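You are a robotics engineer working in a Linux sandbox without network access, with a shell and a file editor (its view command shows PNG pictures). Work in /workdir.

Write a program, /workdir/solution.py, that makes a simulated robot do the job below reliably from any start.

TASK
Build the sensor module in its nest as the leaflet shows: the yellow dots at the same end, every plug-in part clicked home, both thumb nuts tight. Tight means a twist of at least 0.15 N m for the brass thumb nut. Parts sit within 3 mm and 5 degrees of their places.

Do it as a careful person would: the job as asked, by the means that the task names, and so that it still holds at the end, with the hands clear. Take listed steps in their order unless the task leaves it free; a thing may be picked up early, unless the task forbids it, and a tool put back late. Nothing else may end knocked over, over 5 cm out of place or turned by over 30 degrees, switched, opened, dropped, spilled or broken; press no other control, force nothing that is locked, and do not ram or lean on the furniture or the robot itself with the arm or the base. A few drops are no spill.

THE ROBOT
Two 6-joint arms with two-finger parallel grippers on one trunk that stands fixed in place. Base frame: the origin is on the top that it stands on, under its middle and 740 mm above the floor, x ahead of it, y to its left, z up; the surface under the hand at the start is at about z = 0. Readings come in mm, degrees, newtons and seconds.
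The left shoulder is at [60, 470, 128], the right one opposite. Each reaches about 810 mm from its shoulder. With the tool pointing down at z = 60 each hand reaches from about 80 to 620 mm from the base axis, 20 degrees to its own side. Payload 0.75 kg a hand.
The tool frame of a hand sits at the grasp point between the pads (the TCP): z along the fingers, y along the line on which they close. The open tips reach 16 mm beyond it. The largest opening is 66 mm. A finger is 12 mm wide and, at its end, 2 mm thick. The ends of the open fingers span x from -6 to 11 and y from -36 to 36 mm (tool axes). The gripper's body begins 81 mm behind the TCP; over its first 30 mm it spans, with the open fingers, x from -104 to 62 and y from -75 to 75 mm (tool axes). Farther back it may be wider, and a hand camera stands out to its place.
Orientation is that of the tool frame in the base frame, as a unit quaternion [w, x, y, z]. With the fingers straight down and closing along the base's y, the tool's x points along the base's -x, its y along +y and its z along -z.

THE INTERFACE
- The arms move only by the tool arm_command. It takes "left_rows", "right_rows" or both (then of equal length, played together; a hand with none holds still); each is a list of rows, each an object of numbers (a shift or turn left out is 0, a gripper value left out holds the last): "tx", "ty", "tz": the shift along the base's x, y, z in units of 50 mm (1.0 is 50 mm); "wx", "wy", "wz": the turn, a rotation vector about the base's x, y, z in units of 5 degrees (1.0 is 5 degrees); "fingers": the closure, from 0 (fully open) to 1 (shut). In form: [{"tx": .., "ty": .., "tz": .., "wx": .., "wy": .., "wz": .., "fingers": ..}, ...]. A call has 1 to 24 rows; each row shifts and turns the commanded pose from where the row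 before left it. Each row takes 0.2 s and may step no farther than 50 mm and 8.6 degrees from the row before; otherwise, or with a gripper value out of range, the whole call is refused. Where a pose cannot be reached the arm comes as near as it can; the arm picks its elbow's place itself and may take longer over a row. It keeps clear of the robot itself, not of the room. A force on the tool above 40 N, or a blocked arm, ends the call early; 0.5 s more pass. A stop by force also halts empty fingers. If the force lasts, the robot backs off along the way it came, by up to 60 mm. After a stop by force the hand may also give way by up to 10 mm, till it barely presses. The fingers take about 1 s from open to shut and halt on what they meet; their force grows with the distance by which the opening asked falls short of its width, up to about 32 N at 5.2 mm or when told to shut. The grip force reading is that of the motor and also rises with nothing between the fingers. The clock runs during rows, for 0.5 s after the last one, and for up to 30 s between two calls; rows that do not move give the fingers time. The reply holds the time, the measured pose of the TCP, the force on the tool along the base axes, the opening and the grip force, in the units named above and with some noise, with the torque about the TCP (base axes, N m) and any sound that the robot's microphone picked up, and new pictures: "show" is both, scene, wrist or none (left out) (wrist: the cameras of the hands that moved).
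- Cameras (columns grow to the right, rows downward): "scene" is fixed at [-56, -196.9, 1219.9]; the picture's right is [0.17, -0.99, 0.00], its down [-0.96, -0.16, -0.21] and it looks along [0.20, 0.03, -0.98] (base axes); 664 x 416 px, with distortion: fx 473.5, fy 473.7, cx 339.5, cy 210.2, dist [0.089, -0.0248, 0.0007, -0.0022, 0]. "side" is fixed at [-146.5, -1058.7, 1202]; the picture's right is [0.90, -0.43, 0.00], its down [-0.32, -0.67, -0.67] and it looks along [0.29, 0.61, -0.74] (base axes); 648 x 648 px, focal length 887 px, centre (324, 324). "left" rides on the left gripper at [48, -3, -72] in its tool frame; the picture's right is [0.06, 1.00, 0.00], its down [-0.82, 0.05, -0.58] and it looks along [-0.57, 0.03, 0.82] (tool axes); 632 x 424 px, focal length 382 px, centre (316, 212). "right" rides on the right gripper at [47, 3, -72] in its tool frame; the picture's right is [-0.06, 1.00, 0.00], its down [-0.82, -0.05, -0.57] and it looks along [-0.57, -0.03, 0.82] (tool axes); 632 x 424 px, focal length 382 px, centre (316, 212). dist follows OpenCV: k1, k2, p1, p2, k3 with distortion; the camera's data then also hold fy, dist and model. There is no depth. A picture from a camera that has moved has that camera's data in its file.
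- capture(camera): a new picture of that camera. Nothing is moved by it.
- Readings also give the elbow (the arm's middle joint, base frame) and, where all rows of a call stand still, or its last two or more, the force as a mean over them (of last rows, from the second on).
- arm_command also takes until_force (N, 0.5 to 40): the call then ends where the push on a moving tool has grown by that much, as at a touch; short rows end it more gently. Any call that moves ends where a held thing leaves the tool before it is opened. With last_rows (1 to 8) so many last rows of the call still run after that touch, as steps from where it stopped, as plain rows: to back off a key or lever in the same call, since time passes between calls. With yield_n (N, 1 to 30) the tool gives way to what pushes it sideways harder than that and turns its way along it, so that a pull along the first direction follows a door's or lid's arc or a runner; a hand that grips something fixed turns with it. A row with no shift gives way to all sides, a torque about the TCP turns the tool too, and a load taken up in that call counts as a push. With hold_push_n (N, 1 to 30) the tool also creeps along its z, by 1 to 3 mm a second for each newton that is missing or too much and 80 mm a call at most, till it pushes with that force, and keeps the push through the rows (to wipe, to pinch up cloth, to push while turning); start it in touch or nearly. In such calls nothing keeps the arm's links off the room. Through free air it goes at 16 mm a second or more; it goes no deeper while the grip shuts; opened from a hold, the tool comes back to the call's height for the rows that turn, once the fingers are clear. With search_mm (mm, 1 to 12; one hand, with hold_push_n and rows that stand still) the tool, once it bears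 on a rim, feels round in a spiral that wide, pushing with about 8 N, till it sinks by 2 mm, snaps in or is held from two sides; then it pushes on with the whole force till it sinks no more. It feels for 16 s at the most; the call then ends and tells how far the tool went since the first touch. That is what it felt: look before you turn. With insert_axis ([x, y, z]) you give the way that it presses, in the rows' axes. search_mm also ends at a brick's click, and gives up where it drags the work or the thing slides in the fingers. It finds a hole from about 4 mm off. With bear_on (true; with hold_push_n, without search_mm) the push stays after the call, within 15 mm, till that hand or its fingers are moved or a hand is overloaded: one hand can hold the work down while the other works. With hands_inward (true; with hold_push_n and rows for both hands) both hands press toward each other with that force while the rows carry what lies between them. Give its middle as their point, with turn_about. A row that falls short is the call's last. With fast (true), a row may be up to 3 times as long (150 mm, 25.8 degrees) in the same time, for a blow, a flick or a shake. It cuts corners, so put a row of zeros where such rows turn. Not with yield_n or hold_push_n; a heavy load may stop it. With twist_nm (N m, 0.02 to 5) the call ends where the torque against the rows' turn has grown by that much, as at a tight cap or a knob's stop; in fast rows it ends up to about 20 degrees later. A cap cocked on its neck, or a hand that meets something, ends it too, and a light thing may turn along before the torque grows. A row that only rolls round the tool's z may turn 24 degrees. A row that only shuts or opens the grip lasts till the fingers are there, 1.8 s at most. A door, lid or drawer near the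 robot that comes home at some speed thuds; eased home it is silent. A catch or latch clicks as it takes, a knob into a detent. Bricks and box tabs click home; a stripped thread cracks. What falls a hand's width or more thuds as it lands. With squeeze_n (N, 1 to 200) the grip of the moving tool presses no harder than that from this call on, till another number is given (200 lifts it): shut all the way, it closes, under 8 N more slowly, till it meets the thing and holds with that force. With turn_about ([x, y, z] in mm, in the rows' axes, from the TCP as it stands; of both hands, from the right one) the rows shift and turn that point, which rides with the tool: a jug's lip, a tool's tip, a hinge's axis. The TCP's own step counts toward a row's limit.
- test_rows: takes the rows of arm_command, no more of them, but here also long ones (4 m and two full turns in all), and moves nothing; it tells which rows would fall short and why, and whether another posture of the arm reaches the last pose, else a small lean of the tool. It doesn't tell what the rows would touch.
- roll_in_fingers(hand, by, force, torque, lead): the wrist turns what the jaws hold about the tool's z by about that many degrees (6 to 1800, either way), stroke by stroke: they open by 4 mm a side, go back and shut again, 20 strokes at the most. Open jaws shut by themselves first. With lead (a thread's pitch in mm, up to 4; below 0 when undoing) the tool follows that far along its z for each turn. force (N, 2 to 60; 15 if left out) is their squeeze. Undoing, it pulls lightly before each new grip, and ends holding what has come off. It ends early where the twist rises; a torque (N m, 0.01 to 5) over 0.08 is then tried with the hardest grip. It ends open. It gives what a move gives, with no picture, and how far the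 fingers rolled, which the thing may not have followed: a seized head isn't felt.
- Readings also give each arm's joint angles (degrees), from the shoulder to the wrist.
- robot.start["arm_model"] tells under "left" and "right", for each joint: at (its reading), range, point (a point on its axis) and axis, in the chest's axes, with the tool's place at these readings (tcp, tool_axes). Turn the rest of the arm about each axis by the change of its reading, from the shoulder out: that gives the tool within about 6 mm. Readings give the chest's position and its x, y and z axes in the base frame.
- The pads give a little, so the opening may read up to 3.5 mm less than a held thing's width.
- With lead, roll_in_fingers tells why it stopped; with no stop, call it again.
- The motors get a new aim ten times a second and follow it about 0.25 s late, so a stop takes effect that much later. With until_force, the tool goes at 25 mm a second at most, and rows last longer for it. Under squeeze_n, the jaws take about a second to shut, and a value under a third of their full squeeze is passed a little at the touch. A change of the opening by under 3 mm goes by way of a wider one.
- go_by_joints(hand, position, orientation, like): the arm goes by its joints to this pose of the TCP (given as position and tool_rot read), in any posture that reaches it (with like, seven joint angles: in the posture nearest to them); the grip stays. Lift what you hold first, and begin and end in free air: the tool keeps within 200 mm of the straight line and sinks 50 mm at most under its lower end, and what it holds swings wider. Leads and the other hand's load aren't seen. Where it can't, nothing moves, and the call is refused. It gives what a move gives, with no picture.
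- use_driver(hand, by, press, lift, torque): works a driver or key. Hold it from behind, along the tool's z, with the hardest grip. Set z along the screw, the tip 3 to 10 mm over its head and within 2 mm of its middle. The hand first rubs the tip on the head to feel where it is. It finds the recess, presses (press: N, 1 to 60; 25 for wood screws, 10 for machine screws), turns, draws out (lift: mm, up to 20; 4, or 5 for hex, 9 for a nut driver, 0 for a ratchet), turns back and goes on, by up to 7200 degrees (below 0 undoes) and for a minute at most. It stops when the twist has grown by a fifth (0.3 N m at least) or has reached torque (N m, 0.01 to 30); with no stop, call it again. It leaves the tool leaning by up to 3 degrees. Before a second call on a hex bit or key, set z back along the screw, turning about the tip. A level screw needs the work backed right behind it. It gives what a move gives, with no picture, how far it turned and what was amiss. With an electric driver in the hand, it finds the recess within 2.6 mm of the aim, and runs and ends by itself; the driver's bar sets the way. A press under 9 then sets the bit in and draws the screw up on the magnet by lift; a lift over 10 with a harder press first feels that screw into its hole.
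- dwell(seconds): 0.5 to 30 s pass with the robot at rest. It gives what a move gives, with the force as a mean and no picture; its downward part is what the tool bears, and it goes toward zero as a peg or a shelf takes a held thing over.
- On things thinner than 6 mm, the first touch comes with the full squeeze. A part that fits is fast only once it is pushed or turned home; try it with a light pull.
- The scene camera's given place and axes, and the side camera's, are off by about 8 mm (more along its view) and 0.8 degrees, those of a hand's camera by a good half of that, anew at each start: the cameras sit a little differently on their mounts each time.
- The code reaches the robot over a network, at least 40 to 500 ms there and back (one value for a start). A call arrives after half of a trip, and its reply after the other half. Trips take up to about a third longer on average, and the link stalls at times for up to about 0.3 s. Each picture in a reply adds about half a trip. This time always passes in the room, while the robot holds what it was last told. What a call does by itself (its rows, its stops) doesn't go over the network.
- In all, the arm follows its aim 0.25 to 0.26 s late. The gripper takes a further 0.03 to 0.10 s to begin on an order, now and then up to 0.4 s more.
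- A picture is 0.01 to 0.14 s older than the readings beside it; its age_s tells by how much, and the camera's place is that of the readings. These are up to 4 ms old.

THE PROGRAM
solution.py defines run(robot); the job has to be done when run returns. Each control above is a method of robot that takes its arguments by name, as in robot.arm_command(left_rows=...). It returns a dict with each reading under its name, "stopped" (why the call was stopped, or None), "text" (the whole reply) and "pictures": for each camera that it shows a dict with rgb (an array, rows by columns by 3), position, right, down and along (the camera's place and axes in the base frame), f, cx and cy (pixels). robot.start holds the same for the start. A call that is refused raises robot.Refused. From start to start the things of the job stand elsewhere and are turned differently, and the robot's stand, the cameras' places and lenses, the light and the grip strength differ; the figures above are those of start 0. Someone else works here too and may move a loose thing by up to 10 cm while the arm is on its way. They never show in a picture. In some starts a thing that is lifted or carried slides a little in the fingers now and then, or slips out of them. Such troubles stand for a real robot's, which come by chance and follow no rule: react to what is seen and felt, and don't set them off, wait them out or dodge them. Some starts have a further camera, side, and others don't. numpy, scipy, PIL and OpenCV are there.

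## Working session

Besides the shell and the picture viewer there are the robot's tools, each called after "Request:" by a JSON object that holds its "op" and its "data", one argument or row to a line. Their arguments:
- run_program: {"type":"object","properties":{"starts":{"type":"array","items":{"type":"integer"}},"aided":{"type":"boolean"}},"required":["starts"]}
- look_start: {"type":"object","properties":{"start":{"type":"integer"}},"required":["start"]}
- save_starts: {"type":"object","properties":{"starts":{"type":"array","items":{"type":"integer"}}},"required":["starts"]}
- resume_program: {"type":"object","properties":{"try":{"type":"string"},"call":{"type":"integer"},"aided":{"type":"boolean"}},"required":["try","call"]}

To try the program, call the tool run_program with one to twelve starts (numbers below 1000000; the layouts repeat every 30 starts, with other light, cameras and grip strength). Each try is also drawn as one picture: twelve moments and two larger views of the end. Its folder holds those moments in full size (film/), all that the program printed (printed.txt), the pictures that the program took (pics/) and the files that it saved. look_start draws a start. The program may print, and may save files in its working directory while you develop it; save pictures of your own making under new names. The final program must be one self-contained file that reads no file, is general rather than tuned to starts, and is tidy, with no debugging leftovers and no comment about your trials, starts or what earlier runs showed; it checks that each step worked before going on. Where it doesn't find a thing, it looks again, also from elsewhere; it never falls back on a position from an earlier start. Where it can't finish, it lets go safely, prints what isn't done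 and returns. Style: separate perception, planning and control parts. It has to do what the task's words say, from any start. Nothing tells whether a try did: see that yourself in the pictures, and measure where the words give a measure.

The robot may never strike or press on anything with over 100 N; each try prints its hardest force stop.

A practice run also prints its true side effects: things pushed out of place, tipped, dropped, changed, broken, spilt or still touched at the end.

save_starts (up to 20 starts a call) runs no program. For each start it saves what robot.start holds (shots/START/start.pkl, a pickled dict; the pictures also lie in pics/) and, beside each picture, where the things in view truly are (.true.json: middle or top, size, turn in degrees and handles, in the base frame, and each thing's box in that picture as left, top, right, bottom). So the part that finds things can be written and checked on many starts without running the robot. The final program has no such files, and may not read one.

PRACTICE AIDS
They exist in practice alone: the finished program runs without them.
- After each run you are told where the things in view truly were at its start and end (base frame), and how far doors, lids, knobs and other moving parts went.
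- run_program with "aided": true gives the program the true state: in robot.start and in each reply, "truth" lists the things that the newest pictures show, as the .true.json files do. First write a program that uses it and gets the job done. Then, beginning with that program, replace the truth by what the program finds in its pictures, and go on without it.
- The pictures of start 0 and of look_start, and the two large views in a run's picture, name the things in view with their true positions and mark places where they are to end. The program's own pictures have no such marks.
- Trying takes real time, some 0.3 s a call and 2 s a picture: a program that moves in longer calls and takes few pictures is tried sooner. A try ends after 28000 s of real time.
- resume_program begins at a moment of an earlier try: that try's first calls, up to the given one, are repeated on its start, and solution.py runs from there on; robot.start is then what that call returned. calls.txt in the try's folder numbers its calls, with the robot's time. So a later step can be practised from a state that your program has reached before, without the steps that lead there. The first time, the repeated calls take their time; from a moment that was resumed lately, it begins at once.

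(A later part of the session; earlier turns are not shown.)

View /tmp/m.png

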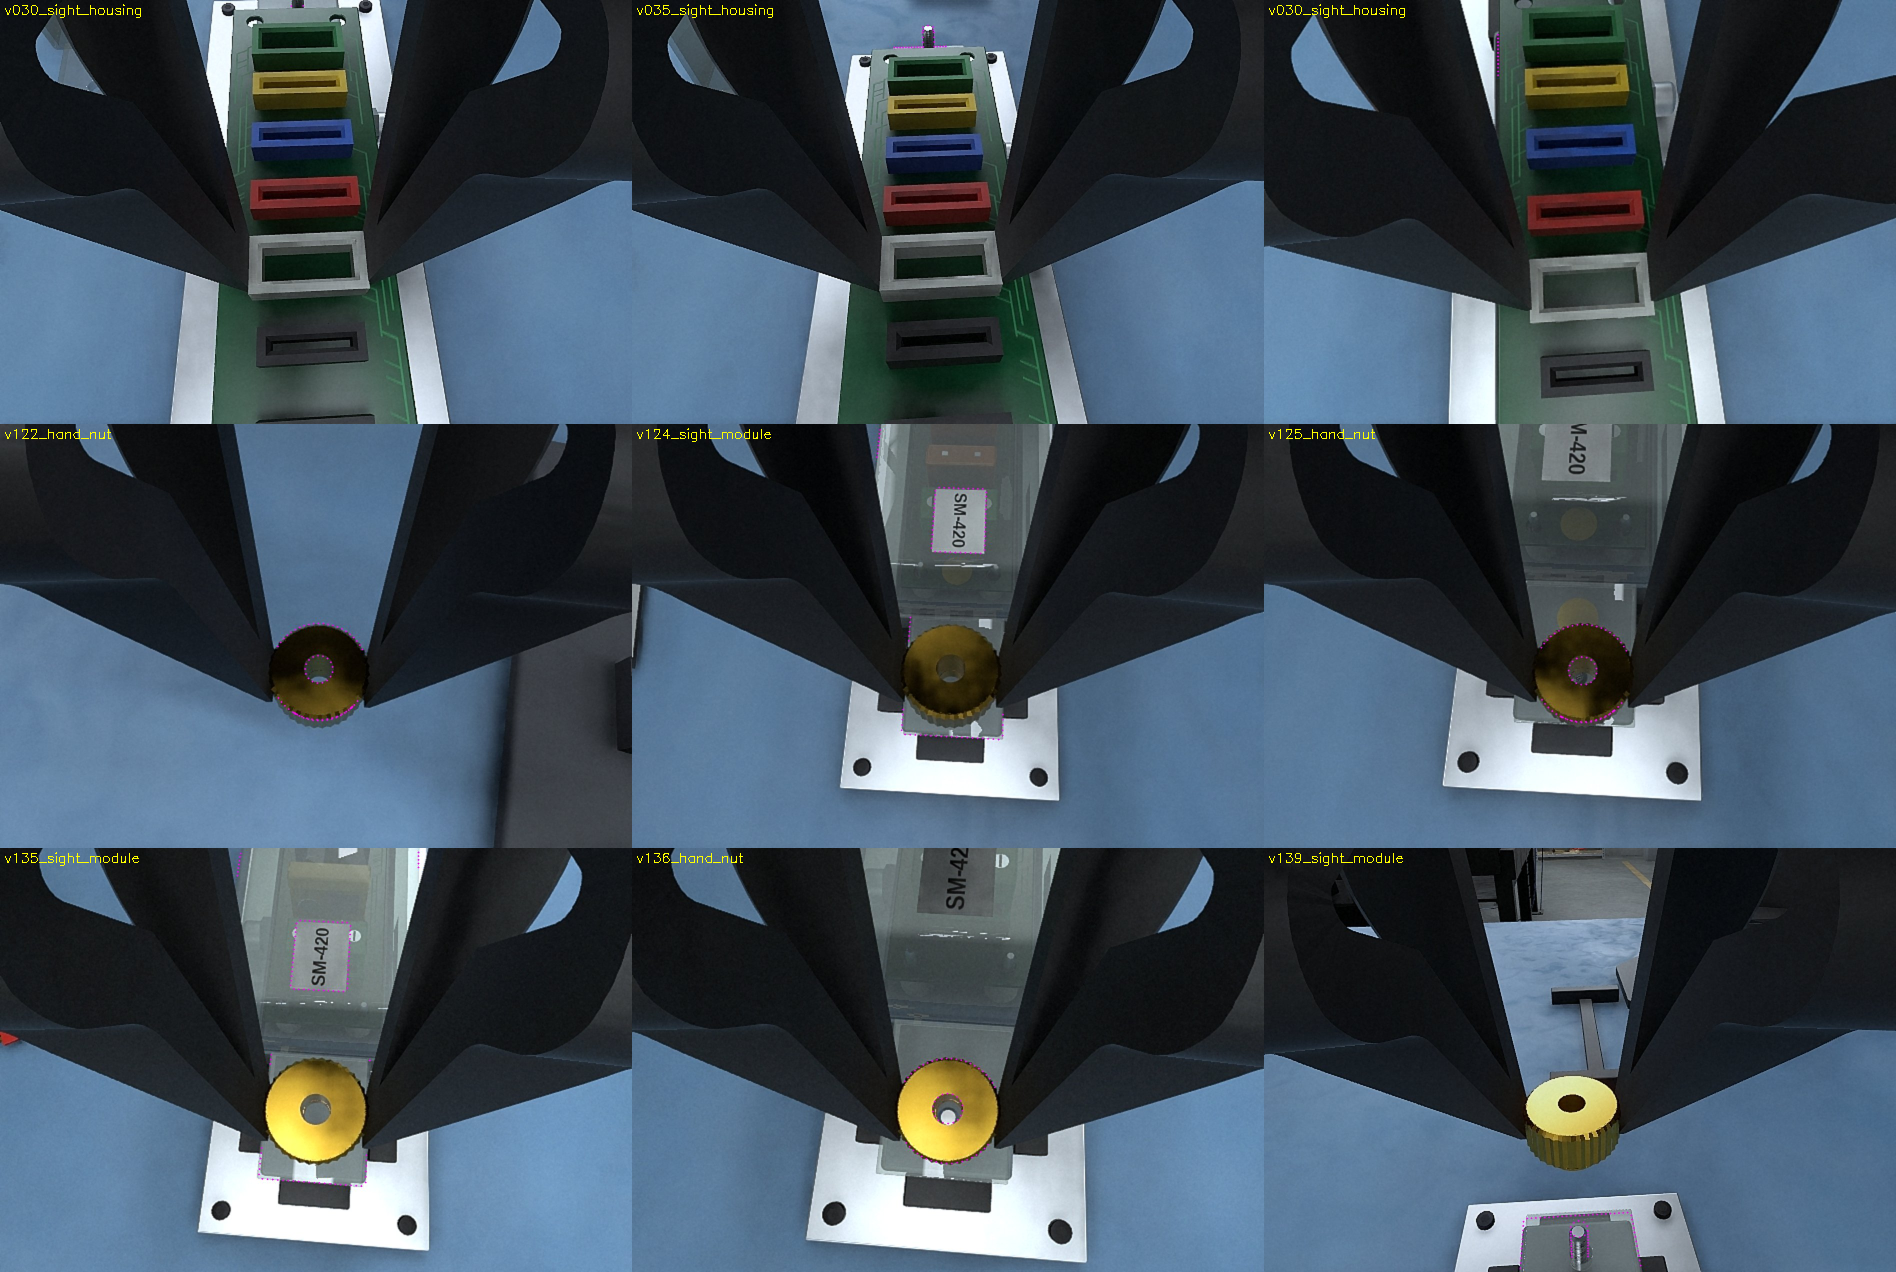

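```bash
cd /workdir; wc -l src/*; cat mk.sh; cat dev/cfg.py
```

```text
   100 src/a_geometry.py
   122 src/b1_solid.py
   142 src/b2_models.py
   213 src/c1_fit.py
    91 src/c2_hand.py
   113 src/c3_layout.py
    38 src/c4_calibration.py
   157 src/c5_parts.py
    65 src/c6_bench.py
    83 src/d1_kinematics.py
   145 src/d2_clearance.py
   217 src/d3_grasps.py
   162 src/e1_arm.py
   182 src/f1_look.py
   115 src/f2_handle.py
   145 src/f3_fit.py
    87 src/g_job.py
  2177 total
#!/bin/bash
cd /workdir; python3 - "$@" <<'P'
import sys,glob
parts=[open(f).read().rstrip('\n') for f in sorted(glob.glob('src/*.py'))+sys.argv[1:]]
open('solution.py','w').write('\n\n\n'.join(parts)+'\n')
compile(open('solution.py').read(),'s','exec')
P
RESUME={}
STEPS=lambda s,S:s
LIMIT=9
```

```bash
cd /workdir; cat src/a_* src/b1* src/b2*
```

```text
import contextlib
import functools
import itertools
from dataclasses import dataclass, field, replace

import cv2
import numpy as np
from scipy import ndimage
from scipy.optimize import least_squares
from scipy.spatial.transform import Rotation


class Setback(Exception):
    """A step didn't work; it may be tried again."""


# =============================================================================
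# Geometry: poses are 4 x 4 matrices, lengths are in mm, angles in degrees
# =============================================================================

X, Y, Z = np.eye(3)


def turn(vector):
    """The rotation matrix of a rotation vector."""
    return cv2.Rodrigues(np.radians(np.asarray(vector, float)))[0]


def turn_vector(matrix):
    return Rotation.from_matrix(matrix).as_rotvec(degrees=True)


def pose(position=(0, 0, 0), rotation=None):
    result = np.eye(4)
    result[:3, 3] = position
    if rotation is not None:
        result[:3, :3] = rotation
    return result


def flat_pose(x, y, z, yaw):
    return pose((x, y, z), turn(Z * yaw))


def twist_pose(twist):
    """The pose for a shift (first three numbers) and a rotation vector (last three)."""
    return pose(twist[:3], turn(twist[3:]))


def inverse(frame):
    return pose(-frame[:3, :3].T @ frame[:3, 3], frame[:3, :3].T)


def apply(frame, points):
    return np.asarray(points, float) @ frame[:3, :3].T + frame[:3, 3]


def shifted(frame, shift):
    return pose(shift) @ frame


def difference(target, frame):
    """Shift and rotation vector, in the outer axes, that lead from frame to target."""
    return np.r_[target[:3, 3] - frame[:3, 3], turn_vector(target[:3, :3] @ frame[:3, :3].T)]


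def stepped(frame, step):
    """The frame after a shift and a turn about its own origin, both in the outer axes."""
    return pose(frame[:3, 3] + step[:3], turn(step[3:]) @ frame[:3, :3])


def norm(vector):
    return float(np.linalg.norm(vector))


def unit(vectors):
    vectors = np.asarray(vectors, float)
    return vectors / np.maximum(np.linalg.norm(vectors, axis=-1, keepdims=True), 1e-9)


def angle_between(a, b):
    return float(np.degrees(np.arccos(np.clip(unit(a) @ unit(b), -1, 1))))


def swing(a, b):
    """The least rotation that takes the direction a to the direction b."""
    return turn(unit(np.cross(a, b)) * angle_between(a, b))


def heading(vector):
    return float(np.degrees(np.arctan2(vector[1], vector[0])))


def wrapped(angle, period=360.0):
    return (angle + period / 2) % period - period / 2


def tool_down(yaw=0.0, pitch=0.0, roll=0.0):
    """A tool orientation: pointing down, then tipped ahead (pitch) and aside (roll), then turned."""
    return turn(Z * yaw) @ turn(Y * -pitch) @ turn(X * roll) @ np.diag([-1.0, 1.0, -1.0])
# =============================================================================
# Shapes: things are unions of boxes and upright cylinders
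# =============================================================================

BENCH = (95, 128, 160)
CUBE = np.array(list(itertools.product((-1, 1), repeat=3)), float)
DRUM = np.array([[np.cos(a), np.sin(a), z] for a in np.radians(np.arange(0, 360, 22.5)) for z in (-1, 1)])


@dataclass
class Piece:
    centre: tuple
    half: tuple
    colour: tuple
    round: bool = False
    gloss: bool = False
    traced: bool = True


def box(length, width, bottom, top, colour, x=0.0, y=0.0, **flags):
    return Piece((x, y, (bottom + top) / 2), (length / 2, width / 2, (top - bottom) / 2), colour, **flags)


def cylinder(diameter, bottom, top, colour, x=0.0, y=0.0, **flags):
    return box(diameter, diameter, bottom, top, colour, x, y, round=True, **flags)


def moved(pieces, shift):
    return [Piece(tuple(np.add(p.centre, shift)), p.half, p.colour, p.round, p.gloss, p.traced) for p in pieces]


class Solid:
    def __init__(self, pieces):
        self.pieces = pieces
        self.centre = np.array([p.centre for p in pieces], float)
        self.half = np.array([p.half for p in pieces], float)
        self.colour = np.array([p.colour for p in pieces], float)
        self.round = np.array([p.round for p in pieces])
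        self.gloss = np.array([p.gloss for p in pieces])
        self.low, self.high = (self.centre - self.half).min(0), (self.centre + self.half).max(0)
        self.middle = (self.low + self.high) / 2
        self.hulls = [centre + half * (DRUM if piece.round else CUBE)
                      for piece, centre, half in zip(pieces, self.centre, self.half)]
        self.corners = np.concatenate(self.hulls)

    def cast(self, eye, rays):
        """Depth, piece number and surface normal where rays from the eye enter the solid."""
        rays = np.where(np.abs(rays) < 1e-9, 1e-9, rays).astype(np.float32)
        start = (eye - self.centre).astype(np.float32)
        middle = -start / rays[:, None]
        span = self.half.astype(np.float32) / np.abs(rays[:, None])
        enter, leave = middle - span, middle + span
        if self.round.any():
            flat = start[self.round, :2].astype(float)
            square = (rays[:, :2].astype(float) ** 2).sum(1, keepdims=True)
            closest = -(rays[:, :2] @ flat.T) / square
            chord = closest ** 2 - ((flat ** 2).sum(1) - self.half[self.round, 0] ** 2) / square
            chord = np.where(chord > 0, np.sqrt(np.abs(chord)), -1.0)
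            enter[:, self.round, :2] = (closest - chord)[..., None]
            leave[:, self.round, :2] = (closest + chord)[..., None]
        depth = enter.max(2)
        depth[(depth > leave.min(2)) | (depth < 0)] = np.inf
        piece = depth.argmin(1)
        rows = np.arange(len(rays))
        depth = depth[rows, piece]
        face = enter[rows, piece].argmax(1)
        normal = -np.eye(3)[face] * np.sign(rays)
        mantle = self.round[piece] & (face < 2) & np.isfinite(depth)
        normal[mantle] = unit((start[piece[mantle]] + depth[mantle, None] * rays[mantle]) * [1, 1, 0])
        return depth, piece, normal

    def edges(self, eye, spacing):
        """Points, directions and piece numbers along the edges, `spacing` radians apart for the eye."""
        points, tangents, numbers = [], [], []
        for number, piece in enumerate(self.pieces):
            if not piece.traced:
                continue
            centre, half = self.centre[number], self.half[number]
            gap = spacing * max(norm(np.maximum(np.abs(eye - centre) - half, 0)), 40.0)
            for where, way in (cylinder_edges if piece.round else box_edges)(eye - centre, half, gap):
                points.append(centre + where)
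                tangents.append(np.broadcast_to(way, where.shape))
                numbers.append(np.full(len(where), number))
        return np.concatenate(points), np.concatenate(tangents), np.concatenate(numbers)

    def distance(self, points):
        """How far points lie outside the solid (below zero inside)."""
        offset = np.abs(np.asarray(points)[:, None] - self.centre)
        offset[:, self.round, 0] = np.hypot(offset[:, self.round, 0], offset[:, self.round, 1])
        offset -= self.half
        offset[:, self.round, 1] = -1e3
        return (np.linalg.norm(offset.clip(0), axis=2) + offset.max(2).clip(max=0)).min(1)


def spaced(half, gap):
    count = int(2 * half / gap + 0.3)
    return (np.arange(count) - (count - 1) / 2) * (2 * half / (count + 0.5))


def box_edges(eye, half, gap):
    facing = np.where(np.abs(eye) > half, np.sign(eye), 0)
    for axis in range(3):
        a, b = (axis + 1) % 3, (axis + 2) % 3
        steps = spaced(half[axis], gap)
        for side_a, side_b in itertools.product((-1, 1), repeat=2):
            thin_twin = any(half[k] < 0.3 and side != facing[k] for k, side in ((a, side_a), (b, side_b)))
            if (facing[a] == side_a or facing[b] == side_b) and not thin_twin:
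                where = np.zeros((len(steps), 3))
                where[:, axis], where[:, a], where[:, b] = steps, side_a * half[a], side_b * half[b]
                yield where, np.eye(3)[axis]


def cylinder_edges(eye, half, gap):
    angles = np.linspace(0, 2 * np.pi, max(6, int(2 * np.pi * half[0] / gap)), endpoint=False)
    ring = np.stack([np.cos(angles), np.sin(angles), 0 * angles], 1)
    for end in ((-1, 1) if half[2] > 0.3 else (np.sign(eye[2]),)):
        yield half[0] * ring + end * half[2] * Z, np.cross(Z, ring)
    distance = np.hypot(eye[0], eye[1])
    if distance > half[0]:
        for side in (-1, 1):
            angle = np.arctan2(eye[1], eye[0]) + side * np.arccos(half[0] / distance)
            yield half[0] * np.array([np.cos(angle), np.sin(angle), 0]) + spaced(half[2], gap)[:, None] * Z, Z
# =============================================================================
# Shapes: the things of the job. The module's x runs from the yellow dot to the far end
# =============================================================================

PLATE_TOP = 6.0
HOUSING_TOP = PLATE_TOP + 22.0
POST_TOP, STUD_TOP = HOUSING_TOP + 21.5, HOUSING_TOP + 19.6
POSTS = [(x, y) for x in (-83.0, 83.0) for y in (-15.0, 15.0)]
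STUDS = (-132.5, 132.5)
SPACER_HEIGHT, PCB, SOCKET_TOP, NOSE = 14.0, 1.6, 8.6, 6.0
EAR, THREAD_TOP, NUT_SEAT = 3.0, HOUSING_TOP + 11.0, HOUSING_TOP + 5.0
TRAY_TOP, HOLDER_TOP = 8.0, 15.0

BLACK, SLATE, STEEL, WHITE = (40, 40, 42), (64, 64, 66), (170, 170, 172), (212, 212, 207)
HOUSING_GREY, DOT, GREEN, BRASS = (140, 152, 152), (220, 182, 36), (60, 160, 90), (170, 135, 40)
SMOKY = (115, 130, 132)
CARD_COLOURS = {"red card": (185, 50, 45), "blue card": (45, 85, 190), "yellow card": (218, 178, 36)}

# kind, place along the board, outer size and colour
SOCKETS = [("plug", -66.5, 13.8, 29.5, (40, 130, 65)), ("fuse", -47.5, 8.4, 24.7, (50, 50, 52)),
           ("fuse", -28.5, 8.4, 24.7, (50, 50, 52)), ("relay", -9.5, 15.0, 29.0, (195, 195, 190)),
           ("red card", 9.5, 8.9, 28.8, (180, 45, 42)), ("blue card", 28.5, 8.9, 28.8, (45, 85, 185)),
           ("yellow card", 47.5, 8.9, 28.8, (210, 170, 30)), ("plug", 66.5, 13.8, 29.5, (40, 130, 65))]
# place on the tray and outer size
HOLDERS = [(0, 0, 28.8, 8.9), (0, 50, 24.7, 8.4), (0, 100, 28.8, 8.9), (0, 150, 29.5, 14.0),
           (60, 0, 24.7, 8.4), (60, 50, 29.5, 14.5), (60, 100, 29.5, 14.5), (60, 150, 28.8, 8.9)]


def plate_shape():
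    pieces = [box(350, 99.5, 0, PLATE_TOP, (200, 200, 203), gloss=True)]
    for end in (-1, 1):
        pieces.append(box(11, 29.4, PLATE_TOP, PLATE_TOP + 10, BLACK, end * 154.3))
        for side in (-1, 1):
            pieces += [box(34.4, 11.7, PLATE_TOP, PLATE_TOP + 10, BLACK, end * 122.6, side * 27.8),
                       cylinder(7.5, PLATE_TOP, PLATE_TOP + 3, BLACK, end * 165.1, side * 40)]
    return Solid(pieces)


def housing_shape():
    top = HOUSING_TOP
    pieces = [box(194.4, 56.6, PLATE_TOP, top, HOUSING_GREY), box(296, 41.2, PLATE_TOP, top - 0.01, HOUSING_GREY),
              box(194.4, 56.5, top, top + 0.05, (55, 55, 55)), box(189, 51.1, top, top + 0.1, HOUSING_GREY),
              cylinder(14.7, top, top + 0.05, DOT, -111.1)]
    pieces += [cylinder(3.9, top, POST_TOP, (75, 85, 90), x, y) for x, y in POSTS]
    pieces += [cylinder(5.8, top, STUD_TOP, (70, 75, 80), x, gloss=True) for x in STUDS]
    pieces += [box(17, 17, top - 19, top - 3, STEEL, x, -37.5, gloss=True, traced=False) for x in (46, 77)]
    return Solid(pieces)


def board_shape():
    pieces = [box(180, 45.8, 0, PCB, (40, 90, 52), gloss=True), cylinder(12.4, PCB, PCB + 0.05, DOT, -82.3)]
    pieces += [cylinder(5.2, PCB, PCB + 0.05, (90, 110, 130), x, y) for x, y in POSTS]
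    return Solid(pieces + [box(length, width, PCB, SOCKET_TOP, colour, x) for _, x, length, width, colour in SOCKETS])


def hood_pieces():
    return [box(194.2, 57.4, 0, 53.6, SMOKY, gloss=True), box(191.4, 54.6, 53.6, 55, SMOKY, gloss=True),
            *(box(22.6, 16.3, 55, 55.05, WHITE, x) for x in (-81.9, 81.9))]


def cover_shape():
    ears = box(296.5, 40.3, 0, EAR, (108, 128, 142), gloss=True)
    return Solid(hood_pieces() + [ears] + [cylinder(7.5, EAR, EAR + 0.05, BENCH, x) for x in STUDS])


def module_shape():
    """The housing with the cover on it."""
    pieces = [box(194.2, 56.6, PLATE_TOP, HOUSING_TOP, SMOKY), box(296.3, 40.8, PLATE_TOP, HOUSING_TOP + EAR, SMOKY)]
    pieces += [cylinder(5.6, HOUSING_TOP, STUD_TOP, (200, 200, 205), x) for x in STUDS]
    return Solid(pieces + moved(hood_pieces(), Z * HOUSING_TOP))


def tray_shape():
    pieces = [box(209, 218.6, 0, TRAY_TOP, SLATE, 74.7, 75.3)]
    pieces += [cylinder(3.5, TRAY_TOP, 16, BLACK, 112, y) for y in (0, 50, 100, 150)]
    return Solid(pieces + [box(length, width, TRAY_TOP, HOLDER_TOP, SLATE, x, y) for x, y, length, width in HOLDERS])


def card_shape(colour):
    return Solid([box(6.7, 27.7, 25, 31, colour), box(3, 27.7, NOSE + 1, 25, colour),
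                  box(3, 23, 0, NOSE + 1, colour, traced=False), box(6, 22, 11, 22, BLACK, traced=False)])


def plug_shape():
    pieces = [box(13, 28, NOSE, 23, GREEN), box(7.2, 23.4, 0, NOSE, GREEN)]
    for y in (-9.6, -3.2, 3.2, 9.6):
        pieces += [cylinder(4.4, 23, 23.05, STEEL, 0, y, gloss=True), box(13.1, 4, 10, 15, (45, 50, 48), 0, y)]
    return Solid(pieces)


def leaflet_shape():
    return Solid([box(15, 420, 0, 26 * step + 26, WHITE, 15 * step + 7.5) for step in range(10)]
                 + [box(40, 420, 0, 260, WHITE, 170)])


def bored(pieces, diameter, height, colour):
    return Solid(pieces + [cylinder(diameter, z - 0.05, z + 0.05, colour) for z in (0, height)])


SHAPES = {
    "plate": plate_shape(), "housing": housing_shape(), "nest": Solid(plate_shape().pieces + housing_shape().pieces),
    "board": board_shape(), "cover": cover_shape(), "module": module_shape(), "tray": tray_shape(),
    "plug": plug_shape(),
    "relay": Solid([box(13.9, 28, 9, 31, WHITE), box(13.9, 28, NOSE, 9, BLACK), box(8, 22.6, 0, NOSE, BLACK)]),
    "fuse": Solid([box(8.7, 26, NOSE, 25, (205, 115, 35))]
                  + [box(2, 6.2, 0, NOSE, STEEL, 0, y, gloss=True) for y in (-6.1, 6.1)]
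                  + [box(2.3, 2.3, 25, 25.05, STEEL, 0, y, gloss=True) for y in (-6.1, 6.1)]),
    "nut": bored([cylinder(23.4, 7.7, 14.8, BRASS, gloss=True), cylinder(13.6, 0, 7.7, BRASS, gloss=True),
                  cylinder(21, 14.8, 16, BRASS, gloss=True, traced=False)], 6.6, 16, (30, 20, 10)),
    "spacer": bored([cylinder(12, 0, SPACER_HEIGHT, WHITE)], 4.5, SPACER_HEIGHT, (50, 55, 60)),
    "leaflet": leaflet_shape(),
    "mast": Solid([cylinder(132, 0, 12, STEEL), cylinder(84, 0, 70, SLATE), cylinder(44, 0, 1200, SLATE)]),
    "arm base": Solid([cylinder(222, 0, 6, BLACK), cylinder(136, 0, 160, BLACK), box(130, 100, 0, 65, BLACK, -130)]),
    **{kind: card_shape(colour) for kind, colour in CARD_COLOURS.items()},
}


@dataclass(eq=False)
class Thing:
    kind: str
    frame: np.ndarray
    doubt: float = 0.0
    seen_from: float = np.inf
    light: float = 1.0

    @property
    def solid(self):
        return SHAPES[self.kind]

    @property
    def middle(self):
        return apply(self.frame, self.solid.middle)

    @property
    def corners(self):
        return apply(self.frame, self.solid.corners)

    def at(self, frame):
        return replace(self, frame=frame)

    def distance(self, points):
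        return self.solid.distance(apply(inverse(self.frame), np.reshape(points, (-1, 3))))
```

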